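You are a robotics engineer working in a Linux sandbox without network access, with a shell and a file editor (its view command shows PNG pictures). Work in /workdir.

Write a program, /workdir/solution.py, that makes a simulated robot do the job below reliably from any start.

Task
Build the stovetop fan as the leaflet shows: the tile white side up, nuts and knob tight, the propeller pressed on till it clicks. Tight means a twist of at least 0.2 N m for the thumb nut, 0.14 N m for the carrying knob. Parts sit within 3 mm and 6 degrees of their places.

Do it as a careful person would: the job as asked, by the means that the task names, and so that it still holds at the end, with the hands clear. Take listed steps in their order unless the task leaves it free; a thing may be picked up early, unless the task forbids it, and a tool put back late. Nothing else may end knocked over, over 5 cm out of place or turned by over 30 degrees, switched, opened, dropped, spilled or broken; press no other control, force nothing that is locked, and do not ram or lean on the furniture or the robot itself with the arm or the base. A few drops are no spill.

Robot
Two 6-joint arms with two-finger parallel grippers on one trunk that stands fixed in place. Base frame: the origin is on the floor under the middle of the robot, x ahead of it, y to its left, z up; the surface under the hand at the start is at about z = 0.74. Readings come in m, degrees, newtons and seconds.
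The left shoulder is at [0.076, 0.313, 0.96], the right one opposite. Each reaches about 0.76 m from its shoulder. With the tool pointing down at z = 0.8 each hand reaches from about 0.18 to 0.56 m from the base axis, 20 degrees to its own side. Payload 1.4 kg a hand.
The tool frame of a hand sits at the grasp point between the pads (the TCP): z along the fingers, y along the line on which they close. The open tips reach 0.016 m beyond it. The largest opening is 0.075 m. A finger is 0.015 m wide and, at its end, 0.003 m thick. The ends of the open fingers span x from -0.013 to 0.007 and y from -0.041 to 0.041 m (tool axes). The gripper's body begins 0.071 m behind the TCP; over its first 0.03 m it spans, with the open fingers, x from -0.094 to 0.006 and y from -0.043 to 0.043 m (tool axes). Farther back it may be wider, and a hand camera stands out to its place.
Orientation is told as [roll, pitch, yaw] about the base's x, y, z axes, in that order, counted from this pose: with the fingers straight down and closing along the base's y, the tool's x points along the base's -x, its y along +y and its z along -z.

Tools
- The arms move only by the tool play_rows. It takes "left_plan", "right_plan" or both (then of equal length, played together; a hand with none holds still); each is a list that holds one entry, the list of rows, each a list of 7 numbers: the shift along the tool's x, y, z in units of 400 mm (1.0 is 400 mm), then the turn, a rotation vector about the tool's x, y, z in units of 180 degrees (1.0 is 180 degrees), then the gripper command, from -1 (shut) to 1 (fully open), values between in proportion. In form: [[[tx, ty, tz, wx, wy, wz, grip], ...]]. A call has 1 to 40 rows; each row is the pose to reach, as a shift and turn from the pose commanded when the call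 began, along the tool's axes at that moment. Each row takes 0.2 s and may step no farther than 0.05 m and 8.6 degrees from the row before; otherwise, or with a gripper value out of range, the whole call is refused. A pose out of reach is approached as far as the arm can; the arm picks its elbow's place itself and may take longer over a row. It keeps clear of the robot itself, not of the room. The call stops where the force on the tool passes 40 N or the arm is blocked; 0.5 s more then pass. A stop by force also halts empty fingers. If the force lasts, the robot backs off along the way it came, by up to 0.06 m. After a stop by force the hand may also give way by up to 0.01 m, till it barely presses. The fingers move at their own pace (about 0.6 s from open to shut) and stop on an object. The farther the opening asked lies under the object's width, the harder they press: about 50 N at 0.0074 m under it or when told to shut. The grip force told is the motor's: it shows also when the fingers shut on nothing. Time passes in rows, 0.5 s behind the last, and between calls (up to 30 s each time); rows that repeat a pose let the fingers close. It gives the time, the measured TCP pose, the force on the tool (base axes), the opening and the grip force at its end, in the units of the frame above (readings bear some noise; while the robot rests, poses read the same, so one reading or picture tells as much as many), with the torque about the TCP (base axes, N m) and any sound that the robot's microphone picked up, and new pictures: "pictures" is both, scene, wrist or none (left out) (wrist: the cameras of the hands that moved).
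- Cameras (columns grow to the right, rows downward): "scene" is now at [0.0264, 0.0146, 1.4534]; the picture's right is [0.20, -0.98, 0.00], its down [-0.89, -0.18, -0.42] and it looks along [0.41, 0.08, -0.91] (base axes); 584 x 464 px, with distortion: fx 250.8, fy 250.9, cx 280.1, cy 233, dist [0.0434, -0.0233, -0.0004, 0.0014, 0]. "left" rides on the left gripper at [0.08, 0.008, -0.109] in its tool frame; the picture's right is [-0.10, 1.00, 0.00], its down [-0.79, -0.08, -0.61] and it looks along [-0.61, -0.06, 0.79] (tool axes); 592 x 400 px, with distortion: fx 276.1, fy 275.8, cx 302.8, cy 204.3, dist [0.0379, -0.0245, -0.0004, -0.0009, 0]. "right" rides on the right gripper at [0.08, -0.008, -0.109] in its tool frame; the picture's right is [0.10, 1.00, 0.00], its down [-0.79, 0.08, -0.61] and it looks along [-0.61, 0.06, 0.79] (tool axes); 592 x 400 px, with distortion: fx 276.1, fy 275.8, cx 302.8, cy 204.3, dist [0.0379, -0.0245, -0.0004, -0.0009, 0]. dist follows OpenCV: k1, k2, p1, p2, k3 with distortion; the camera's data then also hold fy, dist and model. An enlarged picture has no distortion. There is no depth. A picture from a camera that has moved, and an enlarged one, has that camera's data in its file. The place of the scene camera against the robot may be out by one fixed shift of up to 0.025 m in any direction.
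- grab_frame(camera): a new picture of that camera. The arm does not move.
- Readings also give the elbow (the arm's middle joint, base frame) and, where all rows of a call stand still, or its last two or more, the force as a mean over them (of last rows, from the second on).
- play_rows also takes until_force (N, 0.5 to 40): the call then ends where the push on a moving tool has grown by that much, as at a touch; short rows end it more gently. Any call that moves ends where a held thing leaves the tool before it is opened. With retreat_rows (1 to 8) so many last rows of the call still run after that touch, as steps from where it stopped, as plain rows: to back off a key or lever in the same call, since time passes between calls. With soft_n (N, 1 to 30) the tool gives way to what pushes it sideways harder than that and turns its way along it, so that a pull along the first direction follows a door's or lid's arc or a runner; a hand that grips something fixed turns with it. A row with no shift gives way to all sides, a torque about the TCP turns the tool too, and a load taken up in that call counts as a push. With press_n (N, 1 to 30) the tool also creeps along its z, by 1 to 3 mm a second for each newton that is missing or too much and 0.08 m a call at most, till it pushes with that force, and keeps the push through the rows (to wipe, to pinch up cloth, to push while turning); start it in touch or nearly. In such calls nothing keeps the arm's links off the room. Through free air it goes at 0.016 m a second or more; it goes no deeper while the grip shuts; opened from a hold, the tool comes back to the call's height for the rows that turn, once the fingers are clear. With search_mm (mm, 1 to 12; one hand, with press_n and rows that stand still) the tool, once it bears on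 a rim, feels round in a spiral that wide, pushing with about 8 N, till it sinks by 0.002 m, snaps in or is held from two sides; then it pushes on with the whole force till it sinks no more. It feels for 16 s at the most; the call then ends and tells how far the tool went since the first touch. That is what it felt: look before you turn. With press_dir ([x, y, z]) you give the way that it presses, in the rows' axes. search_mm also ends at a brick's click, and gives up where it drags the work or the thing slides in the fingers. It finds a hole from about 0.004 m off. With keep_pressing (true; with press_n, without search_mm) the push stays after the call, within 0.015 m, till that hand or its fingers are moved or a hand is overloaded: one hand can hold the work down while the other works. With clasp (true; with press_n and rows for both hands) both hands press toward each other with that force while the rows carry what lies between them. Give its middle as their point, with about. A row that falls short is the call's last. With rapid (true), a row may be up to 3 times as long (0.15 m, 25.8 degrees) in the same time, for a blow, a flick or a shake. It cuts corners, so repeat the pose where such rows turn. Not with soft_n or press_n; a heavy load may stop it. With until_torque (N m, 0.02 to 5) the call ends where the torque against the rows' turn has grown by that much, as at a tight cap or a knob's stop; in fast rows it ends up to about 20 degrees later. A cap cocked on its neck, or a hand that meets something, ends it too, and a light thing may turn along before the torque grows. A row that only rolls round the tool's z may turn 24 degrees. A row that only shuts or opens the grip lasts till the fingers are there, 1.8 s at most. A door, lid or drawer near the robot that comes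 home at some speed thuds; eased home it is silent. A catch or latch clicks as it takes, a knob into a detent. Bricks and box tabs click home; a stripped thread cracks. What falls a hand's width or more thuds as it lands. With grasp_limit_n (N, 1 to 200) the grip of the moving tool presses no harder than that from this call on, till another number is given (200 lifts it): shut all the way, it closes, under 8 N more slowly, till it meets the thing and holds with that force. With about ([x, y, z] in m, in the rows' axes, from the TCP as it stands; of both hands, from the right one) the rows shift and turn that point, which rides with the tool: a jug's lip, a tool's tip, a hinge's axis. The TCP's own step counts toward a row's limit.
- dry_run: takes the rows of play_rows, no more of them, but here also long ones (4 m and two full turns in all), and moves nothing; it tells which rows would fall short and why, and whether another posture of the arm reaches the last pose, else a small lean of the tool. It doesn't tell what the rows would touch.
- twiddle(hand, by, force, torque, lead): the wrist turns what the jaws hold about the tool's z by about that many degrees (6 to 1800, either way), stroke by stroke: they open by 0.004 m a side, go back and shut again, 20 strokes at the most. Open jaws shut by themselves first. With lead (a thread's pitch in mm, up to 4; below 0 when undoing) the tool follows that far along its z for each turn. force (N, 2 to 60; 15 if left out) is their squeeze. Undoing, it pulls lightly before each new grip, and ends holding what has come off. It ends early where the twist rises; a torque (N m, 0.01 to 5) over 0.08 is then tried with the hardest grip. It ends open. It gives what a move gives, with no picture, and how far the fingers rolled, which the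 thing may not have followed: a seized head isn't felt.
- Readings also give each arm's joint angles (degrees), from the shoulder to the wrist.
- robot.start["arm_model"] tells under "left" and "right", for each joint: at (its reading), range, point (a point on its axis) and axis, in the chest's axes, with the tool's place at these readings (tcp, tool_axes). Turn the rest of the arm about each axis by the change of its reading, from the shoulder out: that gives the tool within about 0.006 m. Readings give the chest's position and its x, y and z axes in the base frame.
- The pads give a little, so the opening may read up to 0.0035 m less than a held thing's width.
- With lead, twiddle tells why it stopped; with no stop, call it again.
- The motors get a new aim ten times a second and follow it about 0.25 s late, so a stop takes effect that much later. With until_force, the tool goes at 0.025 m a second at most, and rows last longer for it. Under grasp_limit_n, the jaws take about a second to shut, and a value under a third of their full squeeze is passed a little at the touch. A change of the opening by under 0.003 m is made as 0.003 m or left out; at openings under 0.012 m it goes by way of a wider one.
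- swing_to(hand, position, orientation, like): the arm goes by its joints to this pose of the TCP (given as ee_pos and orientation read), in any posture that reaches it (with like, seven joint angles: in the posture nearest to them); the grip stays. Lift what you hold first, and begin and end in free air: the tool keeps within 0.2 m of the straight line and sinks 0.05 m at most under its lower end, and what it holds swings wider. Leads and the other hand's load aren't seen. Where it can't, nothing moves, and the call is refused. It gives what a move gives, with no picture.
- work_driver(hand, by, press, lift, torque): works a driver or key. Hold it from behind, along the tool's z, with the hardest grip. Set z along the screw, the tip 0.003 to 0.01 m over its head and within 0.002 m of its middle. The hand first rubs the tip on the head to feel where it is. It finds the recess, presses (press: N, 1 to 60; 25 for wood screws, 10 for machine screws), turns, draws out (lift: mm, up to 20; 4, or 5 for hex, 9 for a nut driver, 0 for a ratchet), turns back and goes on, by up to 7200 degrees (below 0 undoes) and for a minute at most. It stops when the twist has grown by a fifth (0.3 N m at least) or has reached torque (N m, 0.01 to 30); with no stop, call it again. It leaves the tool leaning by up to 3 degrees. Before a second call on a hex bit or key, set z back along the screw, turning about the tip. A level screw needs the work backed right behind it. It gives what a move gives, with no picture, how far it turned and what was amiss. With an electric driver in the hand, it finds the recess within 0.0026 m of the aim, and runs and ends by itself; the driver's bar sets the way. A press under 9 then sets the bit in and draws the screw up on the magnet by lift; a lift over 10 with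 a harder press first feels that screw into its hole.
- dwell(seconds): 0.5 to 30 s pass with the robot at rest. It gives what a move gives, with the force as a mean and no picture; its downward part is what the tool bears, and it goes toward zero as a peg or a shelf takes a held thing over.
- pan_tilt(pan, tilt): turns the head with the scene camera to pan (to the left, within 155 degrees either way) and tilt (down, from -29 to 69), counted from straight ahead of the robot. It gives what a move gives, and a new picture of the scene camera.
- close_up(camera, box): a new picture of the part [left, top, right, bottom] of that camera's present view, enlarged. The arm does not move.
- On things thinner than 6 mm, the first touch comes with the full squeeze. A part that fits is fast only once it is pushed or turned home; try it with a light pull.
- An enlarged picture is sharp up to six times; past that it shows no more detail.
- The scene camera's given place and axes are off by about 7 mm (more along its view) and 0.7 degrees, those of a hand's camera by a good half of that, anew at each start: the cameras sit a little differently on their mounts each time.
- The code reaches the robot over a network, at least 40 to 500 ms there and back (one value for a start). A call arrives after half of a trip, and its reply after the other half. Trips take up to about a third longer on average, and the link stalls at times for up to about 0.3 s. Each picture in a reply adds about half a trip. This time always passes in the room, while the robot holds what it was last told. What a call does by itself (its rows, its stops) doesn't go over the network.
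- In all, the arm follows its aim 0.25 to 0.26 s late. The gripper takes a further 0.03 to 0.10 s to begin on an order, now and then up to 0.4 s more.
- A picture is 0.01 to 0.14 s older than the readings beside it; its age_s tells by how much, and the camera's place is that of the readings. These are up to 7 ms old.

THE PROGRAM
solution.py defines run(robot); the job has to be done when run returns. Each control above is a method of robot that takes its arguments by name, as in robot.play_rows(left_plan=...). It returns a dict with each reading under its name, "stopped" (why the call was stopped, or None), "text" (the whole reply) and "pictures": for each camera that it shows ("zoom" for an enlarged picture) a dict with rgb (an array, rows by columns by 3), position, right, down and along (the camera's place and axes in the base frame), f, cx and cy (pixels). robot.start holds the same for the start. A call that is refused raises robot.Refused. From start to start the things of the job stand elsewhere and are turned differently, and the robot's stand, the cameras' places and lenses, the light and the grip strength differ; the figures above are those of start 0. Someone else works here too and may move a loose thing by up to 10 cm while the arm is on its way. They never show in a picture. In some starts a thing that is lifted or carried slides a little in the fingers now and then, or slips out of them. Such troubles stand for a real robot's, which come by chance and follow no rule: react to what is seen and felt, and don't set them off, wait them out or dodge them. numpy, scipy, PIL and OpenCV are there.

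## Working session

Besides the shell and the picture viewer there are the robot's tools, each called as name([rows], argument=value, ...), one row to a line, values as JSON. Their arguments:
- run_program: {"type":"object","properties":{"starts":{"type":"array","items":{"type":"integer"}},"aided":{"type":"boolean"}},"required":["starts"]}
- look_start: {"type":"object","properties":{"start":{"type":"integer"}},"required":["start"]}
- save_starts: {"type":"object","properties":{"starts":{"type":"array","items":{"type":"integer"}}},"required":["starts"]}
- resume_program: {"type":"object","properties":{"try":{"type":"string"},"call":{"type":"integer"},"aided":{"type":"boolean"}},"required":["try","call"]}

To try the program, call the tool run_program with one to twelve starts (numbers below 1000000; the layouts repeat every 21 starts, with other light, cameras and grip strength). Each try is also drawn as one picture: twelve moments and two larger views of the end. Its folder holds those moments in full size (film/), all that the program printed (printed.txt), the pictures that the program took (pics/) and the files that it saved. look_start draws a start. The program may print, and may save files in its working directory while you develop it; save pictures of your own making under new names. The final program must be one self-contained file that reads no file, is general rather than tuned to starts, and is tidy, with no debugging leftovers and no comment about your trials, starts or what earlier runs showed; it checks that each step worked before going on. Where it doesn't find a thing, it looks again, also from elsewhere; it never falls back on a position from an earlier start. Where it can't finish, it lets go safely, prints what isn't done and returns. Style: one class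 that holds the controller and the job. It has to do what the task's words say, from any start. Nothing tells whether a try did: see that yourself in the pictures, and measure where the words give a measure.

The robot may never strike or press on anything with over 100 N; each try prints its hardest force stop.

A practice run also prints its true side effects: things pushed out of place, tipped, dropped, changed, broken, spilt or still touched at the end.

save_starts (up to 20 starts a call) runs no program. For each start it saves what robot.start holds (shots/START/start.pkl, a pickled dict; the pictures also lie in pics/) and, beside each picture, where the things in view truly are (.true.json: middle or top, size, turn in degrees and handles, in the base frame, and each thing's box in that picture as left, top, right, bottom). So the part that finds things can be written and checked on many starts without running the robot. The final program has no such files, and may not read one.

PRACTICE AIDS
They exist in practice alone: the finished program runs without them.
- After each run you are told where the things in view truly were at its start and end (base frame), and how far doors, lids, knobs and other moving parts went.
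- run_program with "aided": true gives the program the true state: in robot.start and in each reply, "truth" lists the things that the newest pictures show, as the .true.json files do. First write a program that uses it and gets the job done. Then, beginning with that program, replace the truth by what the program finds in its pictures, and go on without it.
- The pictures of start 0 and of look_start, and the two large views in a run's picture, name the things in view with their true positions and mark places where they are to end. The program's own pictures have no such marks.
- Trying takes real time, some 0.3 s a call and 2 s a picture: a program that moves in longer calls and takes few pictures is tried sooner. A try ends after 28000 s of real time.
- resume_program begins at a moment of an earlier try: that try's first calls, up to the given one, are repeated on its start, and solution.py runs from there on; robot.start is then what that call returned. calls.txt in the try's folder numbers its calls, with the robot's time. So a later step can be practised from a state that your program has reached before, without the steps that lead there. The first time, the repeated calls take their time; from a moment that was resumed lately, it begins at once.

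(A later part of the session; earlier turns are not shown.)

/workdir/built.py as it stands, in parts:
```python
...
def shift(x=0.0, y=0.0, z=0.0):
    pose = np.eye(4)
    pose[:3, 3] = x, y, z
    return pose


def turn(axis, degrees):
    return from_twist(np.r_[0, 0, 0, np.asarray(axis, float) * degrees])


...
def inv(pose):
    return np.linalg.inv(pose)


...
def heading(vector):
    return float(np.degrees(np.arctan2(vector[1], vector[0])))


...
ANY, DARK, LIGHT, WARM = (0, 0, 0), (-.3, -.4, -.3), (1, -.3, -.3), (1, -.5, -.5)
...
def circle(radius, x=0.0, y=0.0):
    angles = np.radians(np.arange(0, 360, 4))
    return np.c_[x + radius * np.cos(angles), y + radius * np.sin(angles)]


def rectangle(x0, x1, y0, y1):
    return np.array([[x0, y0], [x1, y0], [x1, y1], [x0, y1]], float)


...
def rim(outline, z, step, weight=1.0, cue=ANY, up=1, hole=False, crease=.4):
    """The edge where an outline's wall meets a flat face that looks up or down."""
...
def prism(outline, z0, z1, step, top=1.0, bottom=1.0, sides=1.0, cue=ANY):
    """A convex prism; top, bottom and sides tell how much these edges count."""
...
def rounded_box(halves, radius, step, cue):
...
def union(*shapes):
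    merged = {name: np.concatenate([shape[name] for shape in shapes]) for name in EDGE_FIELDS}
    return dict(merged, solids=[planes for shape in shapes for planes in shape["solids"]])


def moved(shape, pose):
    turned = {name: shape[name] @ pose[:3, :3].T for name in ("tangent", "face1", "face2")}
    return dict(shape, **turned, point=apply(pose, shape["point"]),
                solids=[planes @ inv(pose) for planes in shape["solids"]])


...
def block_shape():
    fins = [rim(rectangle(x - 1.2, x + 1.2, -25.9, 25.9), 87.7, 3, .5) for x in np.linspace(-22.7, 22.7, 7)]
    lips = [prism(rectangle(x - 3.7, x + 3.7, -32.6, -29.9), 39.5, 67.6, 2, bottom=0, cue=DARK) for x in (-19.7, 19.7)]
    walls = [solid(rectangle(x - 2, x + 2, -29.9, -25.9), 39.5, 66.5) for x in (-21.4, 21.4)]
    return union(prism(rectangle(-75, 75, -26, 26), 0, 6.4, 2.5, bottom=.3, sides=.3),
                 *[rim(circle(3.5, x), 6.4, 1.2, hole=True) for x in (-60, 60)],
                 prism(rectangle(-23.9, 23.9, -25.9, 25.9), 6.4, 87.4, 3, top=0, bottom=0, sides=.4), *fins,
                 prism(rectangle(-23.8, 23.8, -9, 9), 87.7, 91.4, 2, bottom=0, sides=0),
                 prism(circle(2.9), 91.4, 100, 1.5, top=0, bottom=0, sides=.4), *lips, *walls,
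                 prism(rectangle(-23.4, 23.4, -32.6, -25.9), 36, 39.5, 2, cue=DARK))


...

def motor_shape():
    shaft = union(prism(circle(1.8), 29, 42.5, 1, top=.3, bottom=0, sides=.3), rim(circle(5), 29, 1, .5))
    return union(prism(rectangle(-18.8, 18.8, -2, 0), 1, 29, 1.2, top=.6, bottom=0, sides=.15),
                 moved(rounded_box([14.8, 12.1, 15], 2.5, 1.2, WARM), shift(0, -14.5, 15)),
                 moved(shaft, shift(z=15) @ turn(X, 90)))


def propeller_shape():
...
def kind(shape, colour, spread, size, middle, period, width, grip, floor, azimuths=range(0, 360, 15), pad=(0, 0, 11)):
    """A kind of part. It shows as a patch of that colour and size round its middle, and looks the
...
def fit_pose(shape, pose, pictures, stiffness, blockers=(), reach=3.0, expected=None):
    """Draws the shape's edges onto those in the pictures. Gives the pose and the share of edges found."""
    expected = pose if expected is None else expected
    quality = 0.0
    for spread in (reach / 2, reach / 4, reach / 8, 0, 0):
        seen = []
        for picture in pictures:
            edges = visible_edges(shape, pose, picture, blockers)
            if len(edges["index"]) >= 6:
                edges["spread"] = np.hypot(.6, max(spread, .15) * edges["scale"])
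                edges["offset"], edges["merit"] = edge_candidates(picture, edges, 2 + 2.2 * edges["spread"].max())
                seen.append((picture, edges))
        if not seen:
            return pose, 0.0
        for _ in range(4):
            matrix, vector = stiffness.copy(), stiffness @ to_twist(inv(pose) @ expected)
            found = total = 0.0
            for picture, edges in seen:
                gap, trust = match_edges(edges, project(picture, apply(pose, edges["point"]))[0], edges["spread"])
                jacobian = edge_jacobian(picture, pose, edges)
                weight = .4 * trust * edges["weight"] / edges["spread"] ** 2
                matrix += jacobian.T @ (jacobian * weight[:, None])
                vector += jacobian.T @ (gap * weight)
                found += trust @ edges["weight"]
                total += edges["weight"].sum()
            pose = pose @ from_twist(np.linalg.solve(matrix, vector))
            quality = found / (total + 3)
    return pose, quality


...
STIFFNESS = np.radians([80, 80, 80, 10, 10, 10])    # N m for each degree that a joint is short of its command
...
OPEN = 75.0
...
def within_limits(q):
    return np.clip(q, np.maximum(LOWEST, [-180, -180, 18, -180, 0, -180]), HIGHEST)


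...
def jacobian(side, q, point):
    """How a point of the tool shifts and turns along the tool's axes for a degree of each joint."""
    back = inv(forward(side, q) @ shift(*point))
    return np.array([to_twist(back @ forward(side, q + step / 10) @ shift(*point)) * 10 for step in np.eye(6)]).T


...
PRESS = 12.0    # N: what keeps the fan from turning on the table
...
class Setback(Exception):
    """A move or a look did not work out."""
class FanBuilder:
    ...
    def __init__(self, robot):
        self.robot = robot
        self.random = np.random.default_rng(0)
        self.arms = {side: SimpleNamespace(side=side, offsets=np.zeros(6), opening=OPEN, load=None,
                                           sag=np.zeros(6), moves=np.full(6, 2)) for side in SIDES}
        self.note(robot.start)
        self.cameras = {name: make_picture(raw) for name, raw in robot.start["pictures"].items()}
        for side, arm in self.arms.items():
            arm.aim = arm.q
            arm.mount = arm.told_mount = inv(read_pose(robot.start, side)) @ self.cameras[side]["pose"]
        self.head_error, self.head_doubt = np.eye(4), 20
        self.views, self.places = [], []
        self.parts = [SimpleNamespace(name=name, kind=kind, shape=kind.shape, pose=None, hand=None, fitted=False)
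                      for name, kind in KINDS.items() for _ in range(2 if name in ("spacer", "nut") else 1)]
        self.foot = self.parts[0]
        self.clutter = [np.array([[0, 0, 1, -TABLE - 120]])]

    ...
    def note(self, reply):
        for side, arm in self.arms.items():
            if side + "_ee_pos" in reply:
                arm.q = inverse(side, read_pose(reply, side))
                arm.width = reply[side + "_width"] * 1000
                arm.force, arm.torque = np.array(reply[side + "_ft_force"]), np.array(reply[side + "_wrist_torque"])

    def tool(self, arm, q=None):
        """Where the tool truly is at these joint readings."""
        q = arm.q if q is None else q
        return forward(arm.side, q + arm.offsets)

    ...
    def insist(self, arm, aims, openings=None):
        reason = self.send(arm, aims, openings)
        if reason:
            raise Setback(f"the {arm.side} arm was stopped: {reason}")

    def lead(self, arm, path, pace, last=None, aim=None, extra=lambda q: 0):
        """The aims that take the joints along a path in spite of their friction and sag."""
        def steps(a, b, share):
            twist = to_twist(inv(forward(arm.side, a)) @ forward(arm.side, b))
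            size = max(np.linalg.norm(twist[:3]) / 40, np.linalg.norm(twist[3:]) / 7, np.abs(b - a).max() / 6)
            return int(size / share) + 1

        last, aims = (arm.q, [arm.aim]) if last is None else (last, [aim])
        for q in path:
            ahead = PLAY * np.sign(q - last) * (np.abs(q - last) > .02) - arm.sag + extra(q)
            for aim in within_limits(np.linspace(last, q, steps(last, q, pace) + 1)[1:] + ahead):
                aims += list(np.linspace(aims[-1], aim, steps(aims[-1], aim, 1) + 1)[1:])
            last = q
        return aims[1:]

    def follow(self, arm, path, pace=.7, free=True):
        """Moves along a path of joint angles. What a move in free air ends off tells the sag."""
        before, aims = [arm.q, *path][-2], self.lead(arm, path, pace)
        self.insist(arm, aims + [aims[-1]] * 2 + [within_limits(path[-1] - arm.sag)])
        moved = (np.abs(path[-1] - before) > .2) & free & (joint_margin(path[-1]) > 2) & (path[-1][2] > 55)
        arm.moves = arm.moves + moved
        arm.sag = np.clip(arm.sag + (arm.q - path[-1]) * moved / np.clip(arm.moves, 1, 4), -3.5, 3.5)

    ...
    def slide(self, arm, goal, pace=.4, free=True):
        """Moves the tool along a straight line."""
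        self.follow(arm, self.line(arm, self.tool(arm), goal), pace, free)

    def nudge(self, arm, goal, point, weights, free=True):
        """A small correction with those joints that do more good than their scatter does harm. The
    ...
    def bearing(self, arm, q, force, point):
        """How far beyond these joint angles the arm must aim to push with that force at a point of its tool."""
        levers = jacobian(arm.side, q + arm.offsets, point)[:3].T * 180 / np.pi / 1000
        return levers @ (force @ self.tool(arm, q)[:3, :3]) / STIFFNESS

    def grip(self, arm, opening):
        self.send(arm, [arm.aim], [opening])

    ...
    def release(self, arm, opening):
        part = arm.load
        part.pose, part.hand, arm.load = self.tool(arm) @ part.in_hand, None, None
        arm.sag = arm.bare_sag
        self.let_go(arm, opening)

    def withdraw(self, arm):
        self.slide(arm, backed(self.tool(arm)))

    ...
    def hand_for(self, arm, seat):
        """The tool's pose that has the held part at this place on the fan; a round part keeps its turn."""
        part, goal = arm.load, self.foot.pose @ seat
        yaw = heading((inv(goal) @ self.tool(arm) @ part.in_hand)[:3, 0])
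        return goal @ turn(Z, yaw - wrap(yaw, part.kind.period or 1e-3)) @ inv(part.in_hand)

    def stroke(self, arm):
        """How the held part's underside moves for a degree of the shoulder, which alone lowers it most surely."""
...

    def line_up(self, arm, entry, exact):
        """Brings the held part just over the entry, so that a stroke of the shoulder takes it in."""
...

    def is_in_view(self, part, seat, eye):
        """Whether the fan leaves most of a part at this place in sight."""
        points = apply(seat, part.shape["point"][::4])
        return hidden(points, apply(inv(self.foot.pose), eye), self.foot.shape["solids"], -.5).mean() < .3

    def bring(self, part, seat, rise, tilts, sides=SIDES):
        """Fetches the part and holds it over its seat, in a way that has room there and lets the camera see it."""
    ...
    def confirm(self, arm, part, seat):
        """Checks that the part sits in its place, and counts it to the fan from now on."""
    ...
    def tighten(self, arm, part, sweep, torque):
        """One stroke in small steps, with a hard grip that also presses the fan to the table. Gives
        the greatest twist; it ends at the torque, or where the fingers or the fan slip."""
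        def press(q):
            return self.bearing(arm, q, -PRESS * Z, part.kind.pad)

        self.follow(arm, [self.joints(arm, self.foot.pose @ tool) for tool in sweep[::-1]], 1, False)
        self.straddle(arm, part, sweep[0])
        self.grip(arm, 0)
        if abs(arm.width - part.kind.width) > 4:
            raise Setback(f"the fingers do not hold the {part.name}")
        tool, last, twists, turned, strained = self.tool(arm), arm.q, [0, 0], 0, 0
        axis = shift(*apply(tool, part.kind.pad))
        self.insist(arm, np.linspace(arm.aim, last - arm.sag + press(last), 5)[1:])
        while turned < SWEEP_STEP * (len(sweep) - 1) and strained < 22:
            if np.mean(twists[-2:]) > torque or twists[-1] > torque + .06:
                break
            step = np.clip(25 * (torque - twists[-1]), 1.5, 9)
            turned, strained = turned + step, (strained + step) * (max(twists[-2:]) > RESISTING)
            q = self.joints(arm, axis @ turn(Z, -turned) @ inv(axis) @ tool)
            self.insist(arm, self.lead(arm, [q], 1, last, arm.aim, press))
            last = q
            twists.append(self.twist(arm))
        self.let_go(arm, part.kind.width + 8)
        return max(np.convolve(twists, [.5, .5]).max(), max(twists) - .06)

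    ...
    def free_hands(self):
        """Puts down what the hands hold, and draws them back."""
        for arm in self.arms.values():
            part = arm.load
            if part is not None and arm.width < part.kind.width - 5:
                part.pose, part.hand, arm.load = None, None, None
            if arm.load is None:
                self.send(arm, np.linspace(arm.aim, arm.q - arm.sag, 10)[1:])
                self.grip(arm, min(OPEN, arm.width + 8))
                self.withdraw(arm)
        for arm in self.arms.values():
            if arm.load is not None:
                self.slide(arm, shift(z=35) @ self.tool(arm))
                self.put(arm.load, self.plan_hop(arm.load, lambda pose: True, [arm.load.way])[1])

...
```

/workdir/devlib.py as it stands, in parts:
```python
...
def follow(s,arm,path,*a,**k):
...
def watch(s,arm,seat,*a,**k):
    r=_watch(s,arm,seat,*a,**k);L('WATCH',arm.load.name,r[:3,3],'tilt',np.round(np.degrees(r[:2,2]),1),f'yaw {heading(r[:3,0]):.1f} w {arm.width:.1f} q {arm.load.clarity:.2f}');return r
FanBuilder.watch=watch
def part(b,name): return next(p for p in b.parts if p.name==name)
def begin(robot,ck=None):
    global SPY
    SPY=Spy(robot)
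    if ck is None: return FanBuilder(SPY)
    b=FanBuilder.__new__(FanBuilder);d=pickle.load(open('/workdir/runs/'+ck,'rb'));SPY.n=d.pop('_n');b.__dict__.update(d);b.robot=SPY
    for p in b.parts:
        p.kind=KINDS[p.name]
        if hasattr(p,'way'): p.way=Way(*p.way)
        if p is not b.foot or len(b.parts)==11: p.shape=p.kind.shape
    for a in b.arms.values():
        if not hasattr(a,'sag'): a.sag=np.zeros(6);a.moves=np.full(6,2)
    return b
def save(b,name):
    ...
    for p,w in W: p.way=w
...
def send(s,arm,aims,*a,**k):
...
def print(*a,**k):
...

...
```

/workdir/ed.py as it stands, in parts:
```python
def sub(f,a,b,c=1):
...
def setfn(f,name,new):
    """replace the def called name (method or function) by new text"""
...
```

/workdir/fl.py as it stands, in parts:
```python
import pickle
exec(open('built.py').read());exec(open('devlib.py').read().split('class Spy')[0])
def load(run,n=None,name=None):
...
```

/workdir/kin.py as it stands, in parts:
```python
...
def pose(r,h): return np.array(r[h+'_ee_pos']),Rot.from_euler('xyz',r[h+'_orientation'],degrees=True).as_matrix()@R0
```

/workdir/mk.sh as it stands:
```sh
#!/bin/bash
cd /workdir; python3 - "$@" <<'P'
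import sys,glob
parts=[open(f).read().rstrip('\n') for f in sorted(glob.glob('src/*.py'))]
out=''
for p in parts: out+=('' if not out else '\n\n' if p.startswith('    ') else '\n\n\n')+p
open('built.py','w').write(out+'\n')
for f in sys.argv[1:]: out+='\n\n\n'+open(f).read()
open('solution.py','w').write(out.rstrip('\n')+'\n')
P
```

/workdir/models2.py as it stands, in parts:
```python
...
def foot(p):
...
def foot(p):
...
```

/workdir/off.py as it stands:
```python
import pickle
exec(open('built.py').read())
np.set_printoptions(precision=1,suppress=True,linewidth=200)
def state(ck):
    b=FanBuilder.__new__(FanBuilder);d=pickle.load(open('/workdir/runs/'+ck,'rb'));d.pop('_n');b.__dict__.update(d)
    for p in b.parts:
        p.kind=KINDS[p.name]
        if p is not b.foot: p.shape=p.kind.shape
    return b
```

View /workdir/tmp/m.png

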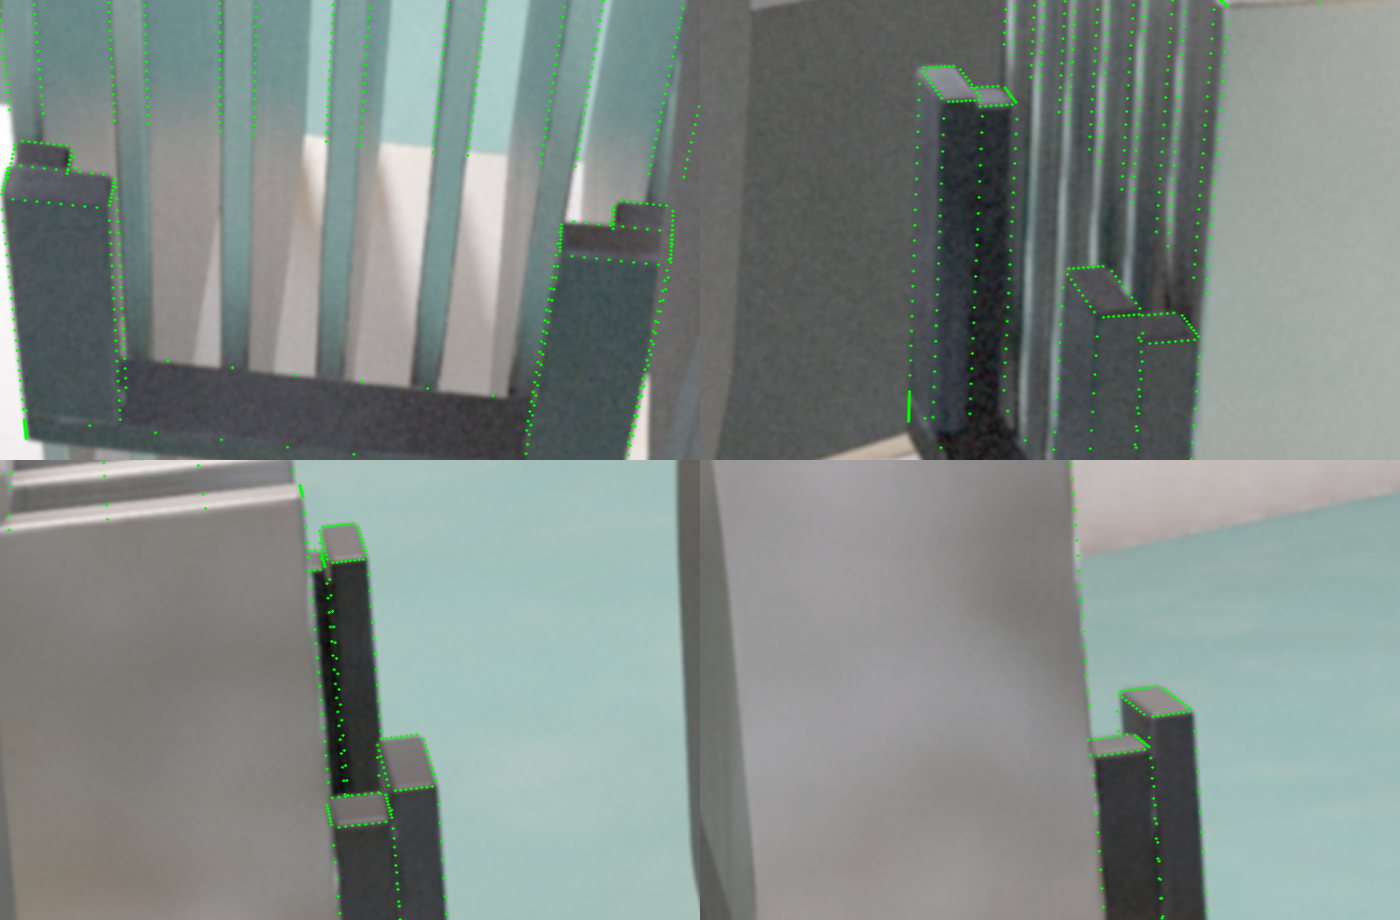

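```bash
cd /workdir && cat > t.py <<'P'
from ed import *
setfn('c','motor_shape','''
def motor_shape():
    shaft = union(prism(circle(1.9), 29, 42.7, 1, top=.3, bottom=0, sides=.3), rim(circle(5), 29, 1, .5))
    return union(prism(rectangle(-18.9, 18.9, -3, 0), .5, 29.5, 1.2, top=.6, bottom=0, sides=.15),
                 moved(rounded_box([14.8, 12, 15], 2.5, 1.2, WARM), shift(0, -15, 15)),
                 moved(shaft, shift(z=15) @ turn(X, 90)))
''')
sub('c',"rectangle(x - 3.7, x + 3.7, -32.6, -29.9), 39.5, 67.6, 2, bottom=0, cue=DARK) for x in (-19.7, 19.7)]","rectangle(x - 3.8, x + 3.8, -32.7, -29.8), 39.5, 67.6, 2, bottom=0, cue=DARK) for x in (-19.4, 19.4)]")
sub('c',"39.5, 66.5) for x","39.5, 65.6) for x")
sub('n','''    def is_in_view(''','''    def slot_in(self, part, seat, rise, tilts):
        """For a pocket that is open to the front: the part slides down the wall over it, lower edge first."""
        arm, entry = self.bring(part, seat, rise, tilts), seat @ shift(z=rise) @ turn(X, 1.5)
        self.slide(arm, shift(z=8) @ self.hand_for(arm, entry @ shift(y=-2)))
        self.line_up(arm, entry @ shift(y=-1.5, z=2), 1)
        rest, height = self.foot.pose, rise + 6
        for attempt in range(14):
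            yielded = (inv(rest @ entry) @ self.foot.pose @ entry)[1, 3]
            goal = shift(y=2.5 - yielded, z=3 if height > rise + 4 else -6) @ entry
            self.slide(arm, self.hand_for(arm, goal), .1, False)
            height = self.watch(arm, seat)[2, 3]
            if height < rise - 4:
                return self.settle(arm, seat, 1)
        raise Setback(f"the {part.name} does not go in")

    def settle(self, arm, seat, slack):
        """Lowers the held part in its guide till it is within the slack of its seat, and lets it go."""
        for _ in range(4):
            if self.watch(arm, seat)[2, 3] < slack:
                break
            self.slide(arm, shift(z=-2) @ self.hand_for(arm, seat), .15, False)
        self.release(arm, arm.load.kind.width + 10)
        self.withdraw(arm)
        return arm

    def is_in_view(''')
sub('n','''        for _ in range(4):
            if self.watch(arm, seat)[2, 3] < slack:
                break
            self.slide(arm, shift(z=-2) @ self.hand_for(arm, seat), .15, False)
        self.release(arm, part.kind.width + 10)
        self.withdraw(arm)
        if part.name''','''        self.settle(arm, seat, slack)
        if part.name''')
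sub('devlib.py',"f'yaw {heading(r[:3,0]):.1f} w {arm.width:.1f} q {arm.load.clarity:.2f}')","f'yaw {heading(r[:3,0]):.1f} q {arm.load.clarity:.2f} fan',np.round(s.foot.pose[:3,3],1),np.round(np.degrees(s.foot.pose[2,:2]),1))")
P
python3 t.py
cat > dev_c.py <<'P'
@guarded
def run(robot):
    b=begin(robot,'047_start1/motorover.pkl');b.note(robot.start)
    r=b.rear;f=b.front
    m=f.load;seat=shift(0,-26.4,123.6)
    b.bring=lambda *a:f
    b.slot_in(m,seat,28.2,(35,40,45));del b.bring
    save(b,'motorin')
    b.confirm(f,m,seat)
    save(b,'motor')
P
./mk.sh devlib.py dev_c.py; python3 -c "
from off import *
print(turn(X,1.5)[:3,:3])"
```

```text
[[ 1.  0.  0.]
 [ 0.  1. -0.]
 [ 0.  0.  1.]]
```

resume_program(try="047_start1", call=1247)

```text
start 1: the program ran to its end; ended at 2341 s after 48 calls; force stops 0; side effects: fan motor is still touched; picture: runs/049_start1/film.png
truly, at the start (base frame, m): fan foot middle [0.314, -0.025, 0.791], turned -60.0 degrees; round thermometer middle [0.57, -0.135, 0.747], turned -151.0 degrees; thermo tile middle [0.479, 0.093, 0.745], turned -38.0 degrees; finned block middle [0.587, 0.217, 0.79], turned -105.0 degrees; fan motor middle [0.453, -0.207, 0.755], turned -101.0 degrees; insulating spacer middle [0.545, 0.029, 0.745], turned 3.0 degrees; insulating spacer middle [0.477, 0.157, 0.745], turned 69.0 degrees; thumb nut middle [0.508, -0.279, 0.747], turned -176.0 degrees; thumb nut middle [0.381, -0.318, 0.747], turned 40.0 degrees; carrying knob middle [0.672, -0.027, 0.754], turned -23.0 degrees; propeller middle [0.539, -0.455, 0.755], turned 47.0 degrees
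truly, at the end (base frame, m): fan foot middle [0.296, 0.058, 0.791], turned -23.0 degrees; round thermometer middle [0.281, 0.021, 0.755], turned -118.0 degrees; thermo tile middle [0.303, 0.075, 0.819], turned -22.0 degrees; finned block middle [0.302, 0.072, 0.874], turned -23.0 degrees; fan motor middle [0.286, 0.029, 0.905], turned -23.0 degrees; thumb nut middle [0.359, 0.052, 0.838], turned 165.0 degrees; thumb nut middle [0.248, 0.099, 0.838], turned 138.0 degrees; carrying knob middle [0.303, 0.075, 0.93], turned 21.0 degrees; propeller middle [0.539, -0.455, 0.755], turned 47.0 degrees
EXC Setback('the motor does not go in')
```

```bash
cd /workdir && grep "WATCH\|  mv" runs/049*/log.txt | cut -c1-175 | head -32
```

```text
[1248 2290s]     mv r motor d [-0.3 -2.1  6.2 -7.5 -0.4  0.9] err [ 0.07  0.06 -0.07  0.27  0.02 -0.03] mm [-0.7 -0.3 -0.6] F [ 0.1  0.9 -1.1] sag [ 0.1  0.1 -0.   0.5 -0.1  0
[1250 2290s] WATCH motor [-0.81 -1.14  5.44] tilt [0.1 0.2] yaw -0.1 q 0.81 fan [297.4  67.8 741.5] [-0.3  1.5]
[1251 2292s]     mv r motor d [ 0.   0.4  0.  -0.6  0.  -0.5] err [-0.13 -0.02 -0.09 -0.01 -0.09  0.21] mm [0.7 0.1 0.8] F [-0.1  0.4  0.2] sag [ 0.1  0.1 -0.   0.5 -0.1  0.1]
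[1253 2292s] WATCH motor [-0.38  1.49  3.9 ] tilt [-0.2  0.9] yaw 0.3 q 0.77 fan [297.8  67.2 741.6] [-0.4  1.6]
[1254 2296s]     mv r motor d [-0.1  0.2  1.  -2.2 -0.2  0.4] err [-0.06  0.23 -0.07  0.55  0.1  -0.5 ] mm [-0.1 -1.9 -2.4] F [-0.2  0.3 -0.1] sag [ 0.1  0.1 -0.   0.5 -0.1  0
[1256 2296s] WATCH motor [ 0.09 -1.88 28.56] tilt [-0.   1.2] yaw 0.2 q 0.79 fan [298.   66.8 741.9] [-0.4  1.6]
[1257 2301s]     mv r motor d [-0.1 -0.   3.3 -6.  -0.5  0.5] err [-0.04 -1.14 -0.44  1.86  0.2  -0.4 ] mm [-1.  -3.4  5.8] F [-1.3 -1.1  3.6] sag [ 0.1  0.1 -0.   0.5 -0.1  0
[1259 2301s] WATCH motor [ 0.71 -0.26 28.26] tilt [-0.4 -1.7] yaw 0.0 q 0.80 fan [297.4  66.9 741.8] [-0.4  1.6]
[1260 2304s]     mv r motor d [ 0.1  1.4 -0.1 -1.1 -0.2  0.3] err [-0.13 -1.18 -0.07  1.13  0.1  -0.41] mm [-0.4 -3.1  5.5] F [-3.4 -4.6  5.1] sag [ 0.1  0.1 -0.   0.5 -0.1  0
[1262 2304s] WATCH motor [ 0.74 -0.85 28.26] tilt [-0.4 -1.1] yaw 0.1 q 0.79 fan [296.9  67.3 741.5] [-0.4  1.6]
[1263 2307s]     mv r motor d [ 0.1  1.2  0.5 -2.1 -0.3  0.4] err [-0.08 -1.01 -0.63  1.96  0.25 -0.46] mm [-0.3 -3.1  6. ] F [-1.3 -3.4  6.7] sag [ 0.1  0.1 -0.   0.5 -0.1  0
[1265 2307s] WATCH motor [ 0.78 -0.73 28.34] tilt [-0.4 -1.3] yaw 0.1 q 0.80 fan [297.   67.7 741.5] [-0.4  1.6]
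[1266 2311s]     mv r motor d [ 0.1  1.2  0.4 -1.7 -0.3  0.4] err [-0.21 -1.03 -0.56  1.76  0.14 -0.53] mm [ 0.4 -3.2  6.1] F [-1.4 -4.2  4.8] sag [ 0.1  0.1 -0.   0.5 -0.1  0
[1268 2311s] WATCH motor [ 0.82 -0.59 28.31] tilt [-0.4 -1.4] yaw 0.1 q 0.80 fan [297.1  67.6 741.8] [-0.4  1.7]
[1269 2314s]     mv r motor d [ 0.1  1.3  0.2 -1.6 -0.2  0.4] err [-0.23 -1.09 -0.41  1.54  0.14 -0.51] mm [ 0.6 -3.3  6.1] F [-2.9 -4.5  3.4] sag [ 0.1  0.1 -0.   0.5 -0.1  0
[1271 2314s] WATCH motor [ 0.87 -0.46 28.37] tilt [-0.4 -1.7] yaw -0.1 q 0.81 fan [296.9  67.5 741.7] [-0.4  1.6]
[1272 2317s]     mv r motor d [ 0.1  1.4 -0.1 -1.  -0.3  0.3] err [-0.15 -1.09 -0.23  1.11  0.09 -0.38] mm [ 0.2 -2.5  6. ] F [-2.3 -3.9  3.3] sag [ 0.1  0.1 -0.   0.5 -0.1  0
[1274 2317s] WATCH motor [ 0.89 -0.67 28.3 ] tilt [-0.3 -1.4] yaw 0.0 q 0.78 fan [297.9  67.8 741.7] [-0.4  1.6]
[1275 2320s]     mv r motor d [ 0.1  1.1  0.4 -1.7 -0.1  0.3] err [-0.15 -0.95 -0.59  1.7   0.13 -0.37] mm [ 0.2 -2.7  5.9] F [-3.2 -4.3  4.7] sag [ 0.1  0.1 -0.   0.5 -0.1  0
[1277 2320s] WATCH motor [ 0.88 -1.06 28.36] tilt [-0.2 -1. ] yaw 0.2 q 0.78 fan [298.2  67.8 741.4] [-0.3  1.6]
[1278 2324s]     mv r motor d [ 0.2  0.9  0.8 -2.3  0.   0.5] err [-0.09 -0.89 -0.87  2.09 -0.07 -0.47] mm [-0.6 -2.1  6.4] F [-3.5 -3.1  7.2] sag [ 0.1  0.1 -0.   0.5 -0.1  0
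[1280 2324s] WATCH motor [ 0.96 -0.26 28.44] tilt [-0.4 -2. ] yaw 0.1 q 0.80 fan [297.6  68.8 741.8] [-0.3  1.6]
[1281 2327s]     mv r motor d [ 0.1  1.2 -0.1 -0.6 -0.   0.3] err [-0.1  -1.04 -0.12  0.68  0.01 -0.37] mm [ 0.3 -1.4  6. ] F [-2.5 -3.9  3.3] sag [ 0.1  0.1 -0.   0.5 -0.1  0
[1283 2327s] WATCH motor [ 1.03 -0.85 28.32] tilt [-0.2 -1.2] yaw 0.0 q 0.79 fan [296.9  68.9 741.8] [-0.4  1.6]
[1284 2330s]     mv r motor d [ 0.1  0.9  0.8 -2.  -0.1  0.3] err [-0.1  -0.72 -0.92  1.82  0.08 -0.38] mm [ 0.4 -1.5  6.2] F [-1.  -3.1  6.6] sag [ 0.1  0.1 -0.   0.5 -0.1  0
[1286 2330s] WATCH motor [ 0.89  0.2  28.42] tilt [-0.1 -2.4] yaw 0.1 q 0.78 fan [296.6  69.6 741.7] [-0.4  1.6]
[1287 2333s]     mv r motor d [ 0.3  1.3 -0.4 -0.   0.3  0.2] err [-0.16 -0.99 -0.06  0.37  0.02 -0.36] mm [ 1.  -1.1  6. ] F [-2.4 -4.4  3.8] sag [ 0.1  0.1 -0.   0.5 -0.1  0
[1289 2333s] WATCH motor [ 1.01 -0.09 28.35] tilt [-0.5 -2. ] yaw -0.1 q 0.80 fan [296.6  69.3 741.6] [-0.4  1.6]
[1290 2336s]     mv r motor d [-0.   1.2 -0.  -0.6 -0.4  0.2] err [-0.23 -0.96 -0.21  0.63  0.12 -0.35] mm [ 1.6 -1.6  6.2] F [-0.3 -2.4  5.1] sag [ 0.1  0.1 -0.   0.5 -0.1  0
[1292 2336s] WATCH motor [ 1.02 -0.75 28.31] tilt [-0.4 -1.3] yaw 0.0 q 0.78 fan [297.2  69.1 742. ] [-0.4  1.6]
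[1293 2340s]     mv r motor d [ 0.   0.9  0.7 -1.7 -0.3  0.3] err [-0.2  -0.65 -0.82  1.57  0.26 -0.45] mm [ 1.7 -1.9  5.7] F [-2.3 -4.2  6.1] sag [ 0.1  0.1 -0.   0.5 -0.1  0
[1295 2340s] WATCH motor [ 1.04 -1.22 28.33] tilt [-0.5 -0.9] yaw 0.0 q 0.76 fan [297.9  69.  741.8] [-0.4  1.6]
```

```bash
cd /workdir && cat > t.py <<'P'
from ed import *
sub('k',"sag=np.zeros(6), moves=np.full(6, 2))","sag=np.zeros(6), moves=np.full(6, 2), strain=np.zeros(6))")
sub('k',"last=None, aim=None, extra=lambda q: 0):","last=None, aim=None):")
sub('k',"- arm.sag + extra(q)","- arm.sag + arm.strain")
sub('k',"[within_limits(path[-1] - arm.sag)])","[within_limits(path[-1] - arm.sag + arm.strain)])")
setfn('k','bearing','''
    def bear(self, arm, force, point):
        """From its next move on, the arm aims beyond its path so as to push with that force at a point of its tool."""
        levers = jacobian(arm.side, arm.q + arm.offsets, point)[:3].T * 180 / np.pi / 1000
        arm.strain = levers @ (force @ self.tool(arm)[:3, :3]) / STIFFNESS
''')
setfn('k','let_go','''
    def ease(self, arm):
        """Takes the strain off the arm."""
        arm.strain = np.zeros(6)
        self.send(arm, self.lead(arm, [arm.q], 1))

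    def let_go(self, arm, opening):
        self.ease(arm)
        self.grip(arm, opening)
''')
sub('o','''        def press(q):
            return self.bearing(arm, q, -PRESS * Z, part.kind.pad)

''','')
sub('o','''        self.insist(arm, np.linspace(arm.aim, last - arm.sag + press(last), 5)[1:])
''','''        self.bear(arm, -PRESS * Z, part.kind.pad)
        self.insist(arm, self.lead(arm, [last] * 3, 1))
''')
sub('o','''            self.insist(arm, self.lead(arm, [q], 1, last, arm.aim, press))
''','''            self.bear(arm, -PRESS * Z, part.kind.pad)
            self.insist(arm, self.lead(arm, [q], 1, last, arm.aim))
''')
sub('p',"""                self.send(arm, np.linspace(arm.aim, arm.q - arm.sag, 10)[1:])
                self.grip(arm, min(OPEN, arm.width + 8))
""","""                self.let_go(arm, min(OPEN, arm.width + 8))
""")
setfn('n','descend','''
    def sink(self, arm, entry, depth):
        """Lowers the held part by the shoulder, aiming a little beyond that depth. Gives how deep it got."""
        height = (inv(self.foot.pose @ entry) @ self.tool(arm) @ arm.load.in_hand)[2, 3]
        self.follow(arm, [arm.q + np.eye(6)[1] * (height + depth + 4) / -self.stroke(arm)[2]], .1, False)
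        return -self.watch(arm, entry)[2, 3]

    def descend(self, arm, entry, depth, exact):
        """Lines the held part up over the entry and lowers it. Gives how deep it got."""
        self.slide(arm, shift(z=8) @ self.hand_for(arm, entry))
        self.line_up(arm, entry, exact)
        return self.sink(arm, entry, depth)
''')
setfn('n','slot_in','''
    def slot_in(self, part, seat, rise, tilts):
        """For a pocket on a wall: the part slides down that wall under a light push, lower edge first."""
        arm, entry = self.bring(part, seat, rise, tilts), seat @ shift(z=rise) @ turn(X, 1.5)
        for _ in range(8):
            self.slide(arm, self.hand_for(arm, entry @ shift(y=-2, z=9)))
            self.line_up(arm, entry @ shift(y=-1.5, z=3), 1)
            self.bear(arm, 2.3 * self.foot.pose[:3, 1], part.in_hand[:3, 3])
            goal = self.tool(arm)
            for _ in range(6):
                self.nudge(arm, goal, part.in_hand[:3, 3], np.diag([1, 1, .3, .3, .3, .3]), False)
                aside = self.watch(arm, entry)[0, 3]
                goal = shift(*-aside * self.foot.pose[:3, 0]) @ self.tool(arm)
                if abs(aside) < .25:
                    break
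            depth = self.sink(arm, entry, 6)
            self.ease(arm)
            if depth > 4:
                return self.settle(arm, seat, 1)
        raise Setback(f"the {part.name} does not go in")
''')
sub('devlib.py',"        if not hasattr(a,'sag'): a.sag=np.zeros(6);a.moves=np.full(6,2)","        if not hasattr(a,'strain'): a.strain=np.zeros(6)")
P
python3 t.py;./mk.sh devlib.py dev_c.py
```

```text
(no output)
```

resume_program(try="047_start1", call=1247)

```text
start 1: the program ran to its end; ended at 2412 s after 119 calls; force stops 0; side effects: none; picture: runs/050_start1/film.png
truly, at the start (base frame, m): fan foot middle [0.314, -0.025, 0.791], turned -60.0 degrees; round thermometer middle [0.57, -0.135, 0.747], turned -151.0 degrees; thermo tile middle [0.479, 0.093, 0.745], turned -38.0 degrees; finned block middle [0.587, 0.217, 0.79], turned -105.0 degrees; fan motor middle [0.453, -0.207, 0.755], turned -101.0 degrees; insulating spacer middle [0.545, 0.029, 0.745], turned 3.0 degrees; insulating spacer middle [0.477, 0.157, 0.745], turned 69.0 degrees; thumb nut middle [0.508, -0.279, 0.747], turned -176.0 degrees; thumb nut middle [0.381, -0.318, 0.747], turned 40.0 degrees; carrying knob middle [0.672, -0.027, 0.754], turned -23.0 degrees; propeller middle [0.539, -0.455, 0.755], turned 47.0 degrees
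truly, at the end (base frame, m): fan foot middle [0.296, 0.058, 0.791], turned -23.0 degrees; round thermometer middle [0.281, 0.021, 0.755], turned -118.0 degrees; thermo tile middle [0.303, 0.075, 0.819], turned -22.0 degrees; finned block middle [0.301, 0.071, 0.874], turned -23.0 degrees; fan motor middle [0.284, 0.03, 0.878], turned -23.0 degrees; thumb nut middle [0.358, 0.052, 0.838], turned 165.0 degrees; thumb nut middle [0.248, 0.098, 0.838], turned 138.0 degrees; carrying knob middle [0.302, 0.074, 0.93], turned 21.0 degrees; propeller middle [0.539, -0.455, 0.755], turned 47.0 degrees
ck motorin 1361; ck motor 1366;
```

```bash
cd /workdir && grep "WATCH\|  mv\|MEAS" runs/050*/log.txt | cut -c1-150 | sed 's/ err .* mm / mm /; s/ q 0.*//; s/sag.*//' | head -90
```

```text
[1248 2290s]     mv r motor d [-0.4 -2.3  6.2 -7.2 -0.4  0.9] mm [ 0.1 -0.2 -0.1] F [1.2 1.1 1.5] 
[1250 2290s] WATCH motor [-0.76 -0.39  6.06] tilt [-0.1 -0.1] yaw 0.2
[1251 2292s]     mv r motor d [ 0.   0.5  0.  -0.5  0.2  0.3] mm [1.2 0.1 1.2] F [-0.9  0.8 -0.7] 
[1253 2292s] WATCH motor [0.35 1.14 5.13] tilt [-0.3 -0.4] yaw -0.1
[1254 2295s]     mv r motor d [ 0.  0.  0.  0.  0. -0.] mm [1.  1.8 0.9] F [-1.3 -0.9 -0.6] 
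[1256 2295s] WATCH motor [0.77 0.28 8.78] tilt [-0.4 -0.4] yaw -0.1
[1257 2298s]     mv r motor d [0.  0.  0.  0.  0.  0.9] mm [1.2 0.2 0. ] F [-1.3 -1.6 -0.7] 
[1259 2298s] WATCH motor [ 0.7  -0.08  8.8 ] tilt [-0.1 -0.3] yaw -0.5
[1260 2301s]     mv r motor d [0.  0.  0.  0.  0.  0.8] mm [ 0.7  0.3 -0.3] F [-1.1 -2.2 -1. ] 
[1262 2301s] WATCH motor [0.64 0.11 8.74] tilt [ 0.1 -0.5] yaw -1.0
[1263 2304s]     mv r motor d [0.  0.  0.  0.  0.  0.8] mm [0.8 0.5 0.1] F [ 0.7 -1.1  0.3] 
[1265 2304s] WATCH motor [0.56 0.32 8.5 ] tilt [ 0.4 -0.6] yaw -1.3
[1266 2306s]     mv r motor d [0.  0.  0.  0.  0.  0.7] mm [1.2 0.  0.1] F [-0.2 -1.4  0.8] 
[1268 2306s] WATCH motor [0.54 0.16 8.59] tilt [ 0.3 -0.5] yaw -1.4
[1269 2309s]     mv r motor d [0.  0.  0.  0.  0.  0.6] mm [1.2 0.2 0.1] F [-0.1 -0.8 -0.1] 
[1271 2309s] WATCH motor [0.53 0.18 8.58] tilt [ 0.5 -0.6] yaw -1.5
[1272 2313s]     mv r motor d [0.  2.7 0.  0.  0.  0. ] mm [ 2.3  2.1 10. ] F [-4.2 -5.9  2.7] 
[1274 2313s] WATCH motor [ 0.57 -1.83  0.54] tilt [0.7 3.4] yaw -1.3
[1276 2317s]     mv r motor d [-0.2 -3.1  3.4 -3.6 -1.  -1. ] mm [ 2.  -0.   0.8] F [-1.4  1.1  0.9] 
[1278 2317s] WATCH motor [0.9  1.41 6.6 ] tilt [-0.2 -2.9] yaw -0.5
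[1279 2320s]     mv r motor d [ 0.   2.  -3.3  4.3 -0.4 -0.9] mm [-0.4 -1.4 -4.5] F [-1.  -1.6 -1.8] 
[1281 2320s] WATCH motor [ 0.27 -4.09 -0.93] tilt [0.9 4. ] yaw -0.1
[1282 2323s]     mv r motor d [ 0.  -2.3  3.5 -5.3 -0.4  0. ] mm [-0.6 -0.4  1.3] F [ 0.7  1.5 -0.1] 
[1284 2323s] WATCH motor [-1.05  0.76  6.44] tilt [ 0.3 -3.1] yaw 0.1
[1285 2326s]     mv r motor d [ 0.   2.3 -3.8  4.7  0.  -1.4] mm [-1.2 -1.6 -3.6] F [-0.9 -0.3 -1.7] 
[1287 2326s] WATCH motor [-1.04 -3.6   0.29] tilt [0.6 2.8] yaw 0.9
[1288 2329s]     mv r motor d [ 0.  -1.4  2.3 -3.9  0.2  0.9] mm [ 0.5 -0.7  0.3] F [ 0.9  0.8 -0.2] 
[1290 2329s] WATCH motor [0.07 1.36 4.67] tilt [ 0.1 -2.9] yaw 0.4
[1291 2332s]     mv r motor d [ 0.   1.7 -3.4  4.5  0.  -0.3] mm [ 0.  -0.2 -2.4] F [ 0.2  1.6 -1.6] 
[1293 2332s] WATCH motor [-0.4  -0.37  0.62] tilt [0.9 1.8] yaw 0.7
[1294 2335s]     mv r motor d [ 0.  -0.6  0.  -0.2  0.  -0.4] mm [0.8 0.8 2.2] F [ 0.6  0.9 -0.2] 
[1296 2335s] WATCH motor [0.46 1.85 8.59] tilt [ 0.5 -1. ] yaw 0.6
[1297 2338s]     mv r motor d [0.  0.7 0.  0.  0.  0.1] mm [ 0.7  0.5 -0.9] F [-0.6  1.1 -0.5] 
[1299 2338s] WATCH motor [0.06 0.61 2.4 ] tilt [0.4 1.2] yaw 0.9
[1300 2341s]     mv r motor d [0. 0. 0. 0. 0. 0.] mm [1.4 1.7 1.1] F [ 0.1  0.4 -1.4] 
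[1302 2341s] WATCH motor [0.6  0.07 6.89] tilt [ 0.4 -0.6] yaw 0.5
[1303 2343s]     mv r motor d [0.  0.  0.  0.  0.  0.7] mm [-0.2  1.2  0.3] F [-0.5 -1.   0.4] 
[1305 2343s] WATCH motor [ 0.52 -1.12  6.41] tilt [0.6 1.9] yaw 0.2
[1306 2346s]     mv r motor d [0.  0.  0.  0.  0.  0.6] mm [0.5 0.5 0.2] F [-0.5 -2.4 -1.9] 
[1308 2346s] WATCH motor [0.27 0.16 6.59] tilt [0.9 0.5] yaw -0.2
[1309 2349s]     mv r motor d [0.  0.  0.  0.  0.  0.3] mm [0.7 0.2 0.4] F [ 0.6 -1.5 -0.4] 
[1311 2349s] WATCH motor [0.21 0.89 6.99] tilt [ 0.9 -1.1] yaw -0.2
[1312 2353s]     mv r motor d [0.  2.5 0.  0.  0.  0. ] mm [ 1.6  2.1 10. ] F [-2.2 -5.3  3.2] 
[1314 2353s] WATCH motor [ 0.26 -0.81  0.57] tilt [1.1 2.5] yaw -0.0
[1316 2357s]     mv r motor d [ 0.4 -3.   2.8 -2.7  0.7  0.1] mm [0.7 1.5 3.1] F [ 0.7  0.1 -0.3] 
[1318 2357s] WATCH motor [-0.38  2.55  8.73] tilt [-0.6 -2.3] yaw 0.0
[1319 2360s]     mv r motor d [ 0.   1.7 -2.1  2.8  0.2  0. ] mm [-0.3 -2.3 -3.2] F [-0.4 -0.5 -2.3] 
[1321 2360s] WATCH motor [-0.25 -3.4   1.5 ] tilt [0.4 0.3] yaw -0.5
[1322 2362s]     mv r motor d [ 0.   0.   0.  -1.  -0.3 -0.5] mm [ 0.4 -0.9 -0.3] F [-0.6  1.  -1.4] 
[1324 2362s] WATCH motor [-1.01  0.09  2.44] tilt [0.3 0.6] yaw 0.1
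[1325 2365s]     mv r motor d [0. 0. 0. 0. 0. 0.] mm [1.4 2.2 1.2] F [ 0.  -1.1 -1.3] 
[1327 2365s] WATCH motor [-0.55  0.74  6.55] tilt [-0.  -0.4] yaw 0.2
[1328 2368s]     mv r motor d [ 0.   0.   0.   0.   0.  -0.7] mm [-0.5  1.2  0.1] F [ 0.   0.  -0.2] 
[1330 2368s] WATCH motor [-0.46  0.64  6.71] tilt [ 0.  -0.3] yaw 0.1
[1331 2371s]     mv r motor d [ 0.   0.   0.   0.   0.  -0.6] mm [-0.   1.  -0.2] F [ 1.1 -0.3 -1.1] 
[1333 2371s] WATCH motor [-0.51  0.83  6.59] tilt [ 0.1 -0.4] yaw 0.3
[1334 2374s]     mv r motor d [ 0.   0.   0.   0.   0.  -0.6] mm [ 0.2  1.1 -0.2] F [-0.7 -0.4 -0.4] 
[1336 2374s] WATCH motor [-0.51  0.58  6.76] tilt [-0.1 -0.4] yaw 0.3
[1337 2376s]     mv r motor d [ 0.   0.   0.   0.   0.  -0.6] mm [ 0.5  0.9 -0.2] F [-0.3 -0.8 -1.1] 
[1339 2376s] WATCH motor [-0.5   0.75  6.77] tilt [-0.  -0.4] yaw 0.3
[1340 2379s]     mv r motor d [ 0.   0.   0.   0.   0.  -0.6] mm [-0.1  1.2 -0.1] F [ 1.1  0.2 -0.6] 
[1342 2379s] WATCH motor [-0.53  0.71  6.8 ] tilt [ 0.  -0.4] yaw 0.3
[1343 2383s]     mv r motor d [0.  2.5 0.  0.  0.  0. ] mm [2.4 2.2 1.9] F [-0.6 -3.2 -1.2] 
[1345 2383s] WATCH motor [-0.58 -1.17 -7.71] tilt [0.7 2.7] yaw 0.2
[1348 2385s] WATCH motor [-0.53 -0.86 20.57] tilt [0.8 0.8] yaw 0.1
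[1349 2389s]     mv r motor d [ 0.3  2.   4.  -7.   0.7 -0. ] mm [-1.6  0.3  9.2] F [-1.3 -0.4  7.2] 
[1351 2389s] WATCH motor [-0.64 -0.72  6.94] tilt [0.8 0.4] yaw -0.0
[1352 2393s]     mv r motor d [ 0.3  0.9  1.6 -3.   0.7 -0.2] mm [-0.5  0.2  9. ] F [1.2 0.7 6.3] 
[1354 2393s] WATCH motor [-0.55 -0.21  6.73] tilt [ 0.5 -0.1] yaw -0.1
[1355 2396s]     mv r motor d [ 0.2  1.1  1.  -2.   0.5 -0.2] mm [-0.4  0.5  8.5] F [0.2 0.6 5.5] 
[1357 2396s] WATCH motor [-0.55 -1.01  6.17] tilt [0.6 1.1] yaw -0.2
[1358 2400s]     mv r motor d [ 0.1  0.5  2.3 -3.9  0.3 -0.2] mm [ 0.8 -0.6  8.1] F [-1.6 -2.   5.5] 
[1361 2404s]     mv r  d [-0.6 -6.  -2.5  8.6 -0.4 -0.5] mm [ 1.1 -0.5 -0.2] F [-1.  -0.5 -1. ] 
[1364 2411s]     mv r  d [ 20.1   9.8 -14.3  31.8  36.6  73.4] mm [ 0.  -2.3 -4.3] F [ 1.   0.3 -1.4] 
[1366 2411s] MEASURE motor [-0.8   1.91  0.66  3.12  0.65 -0.15]
```

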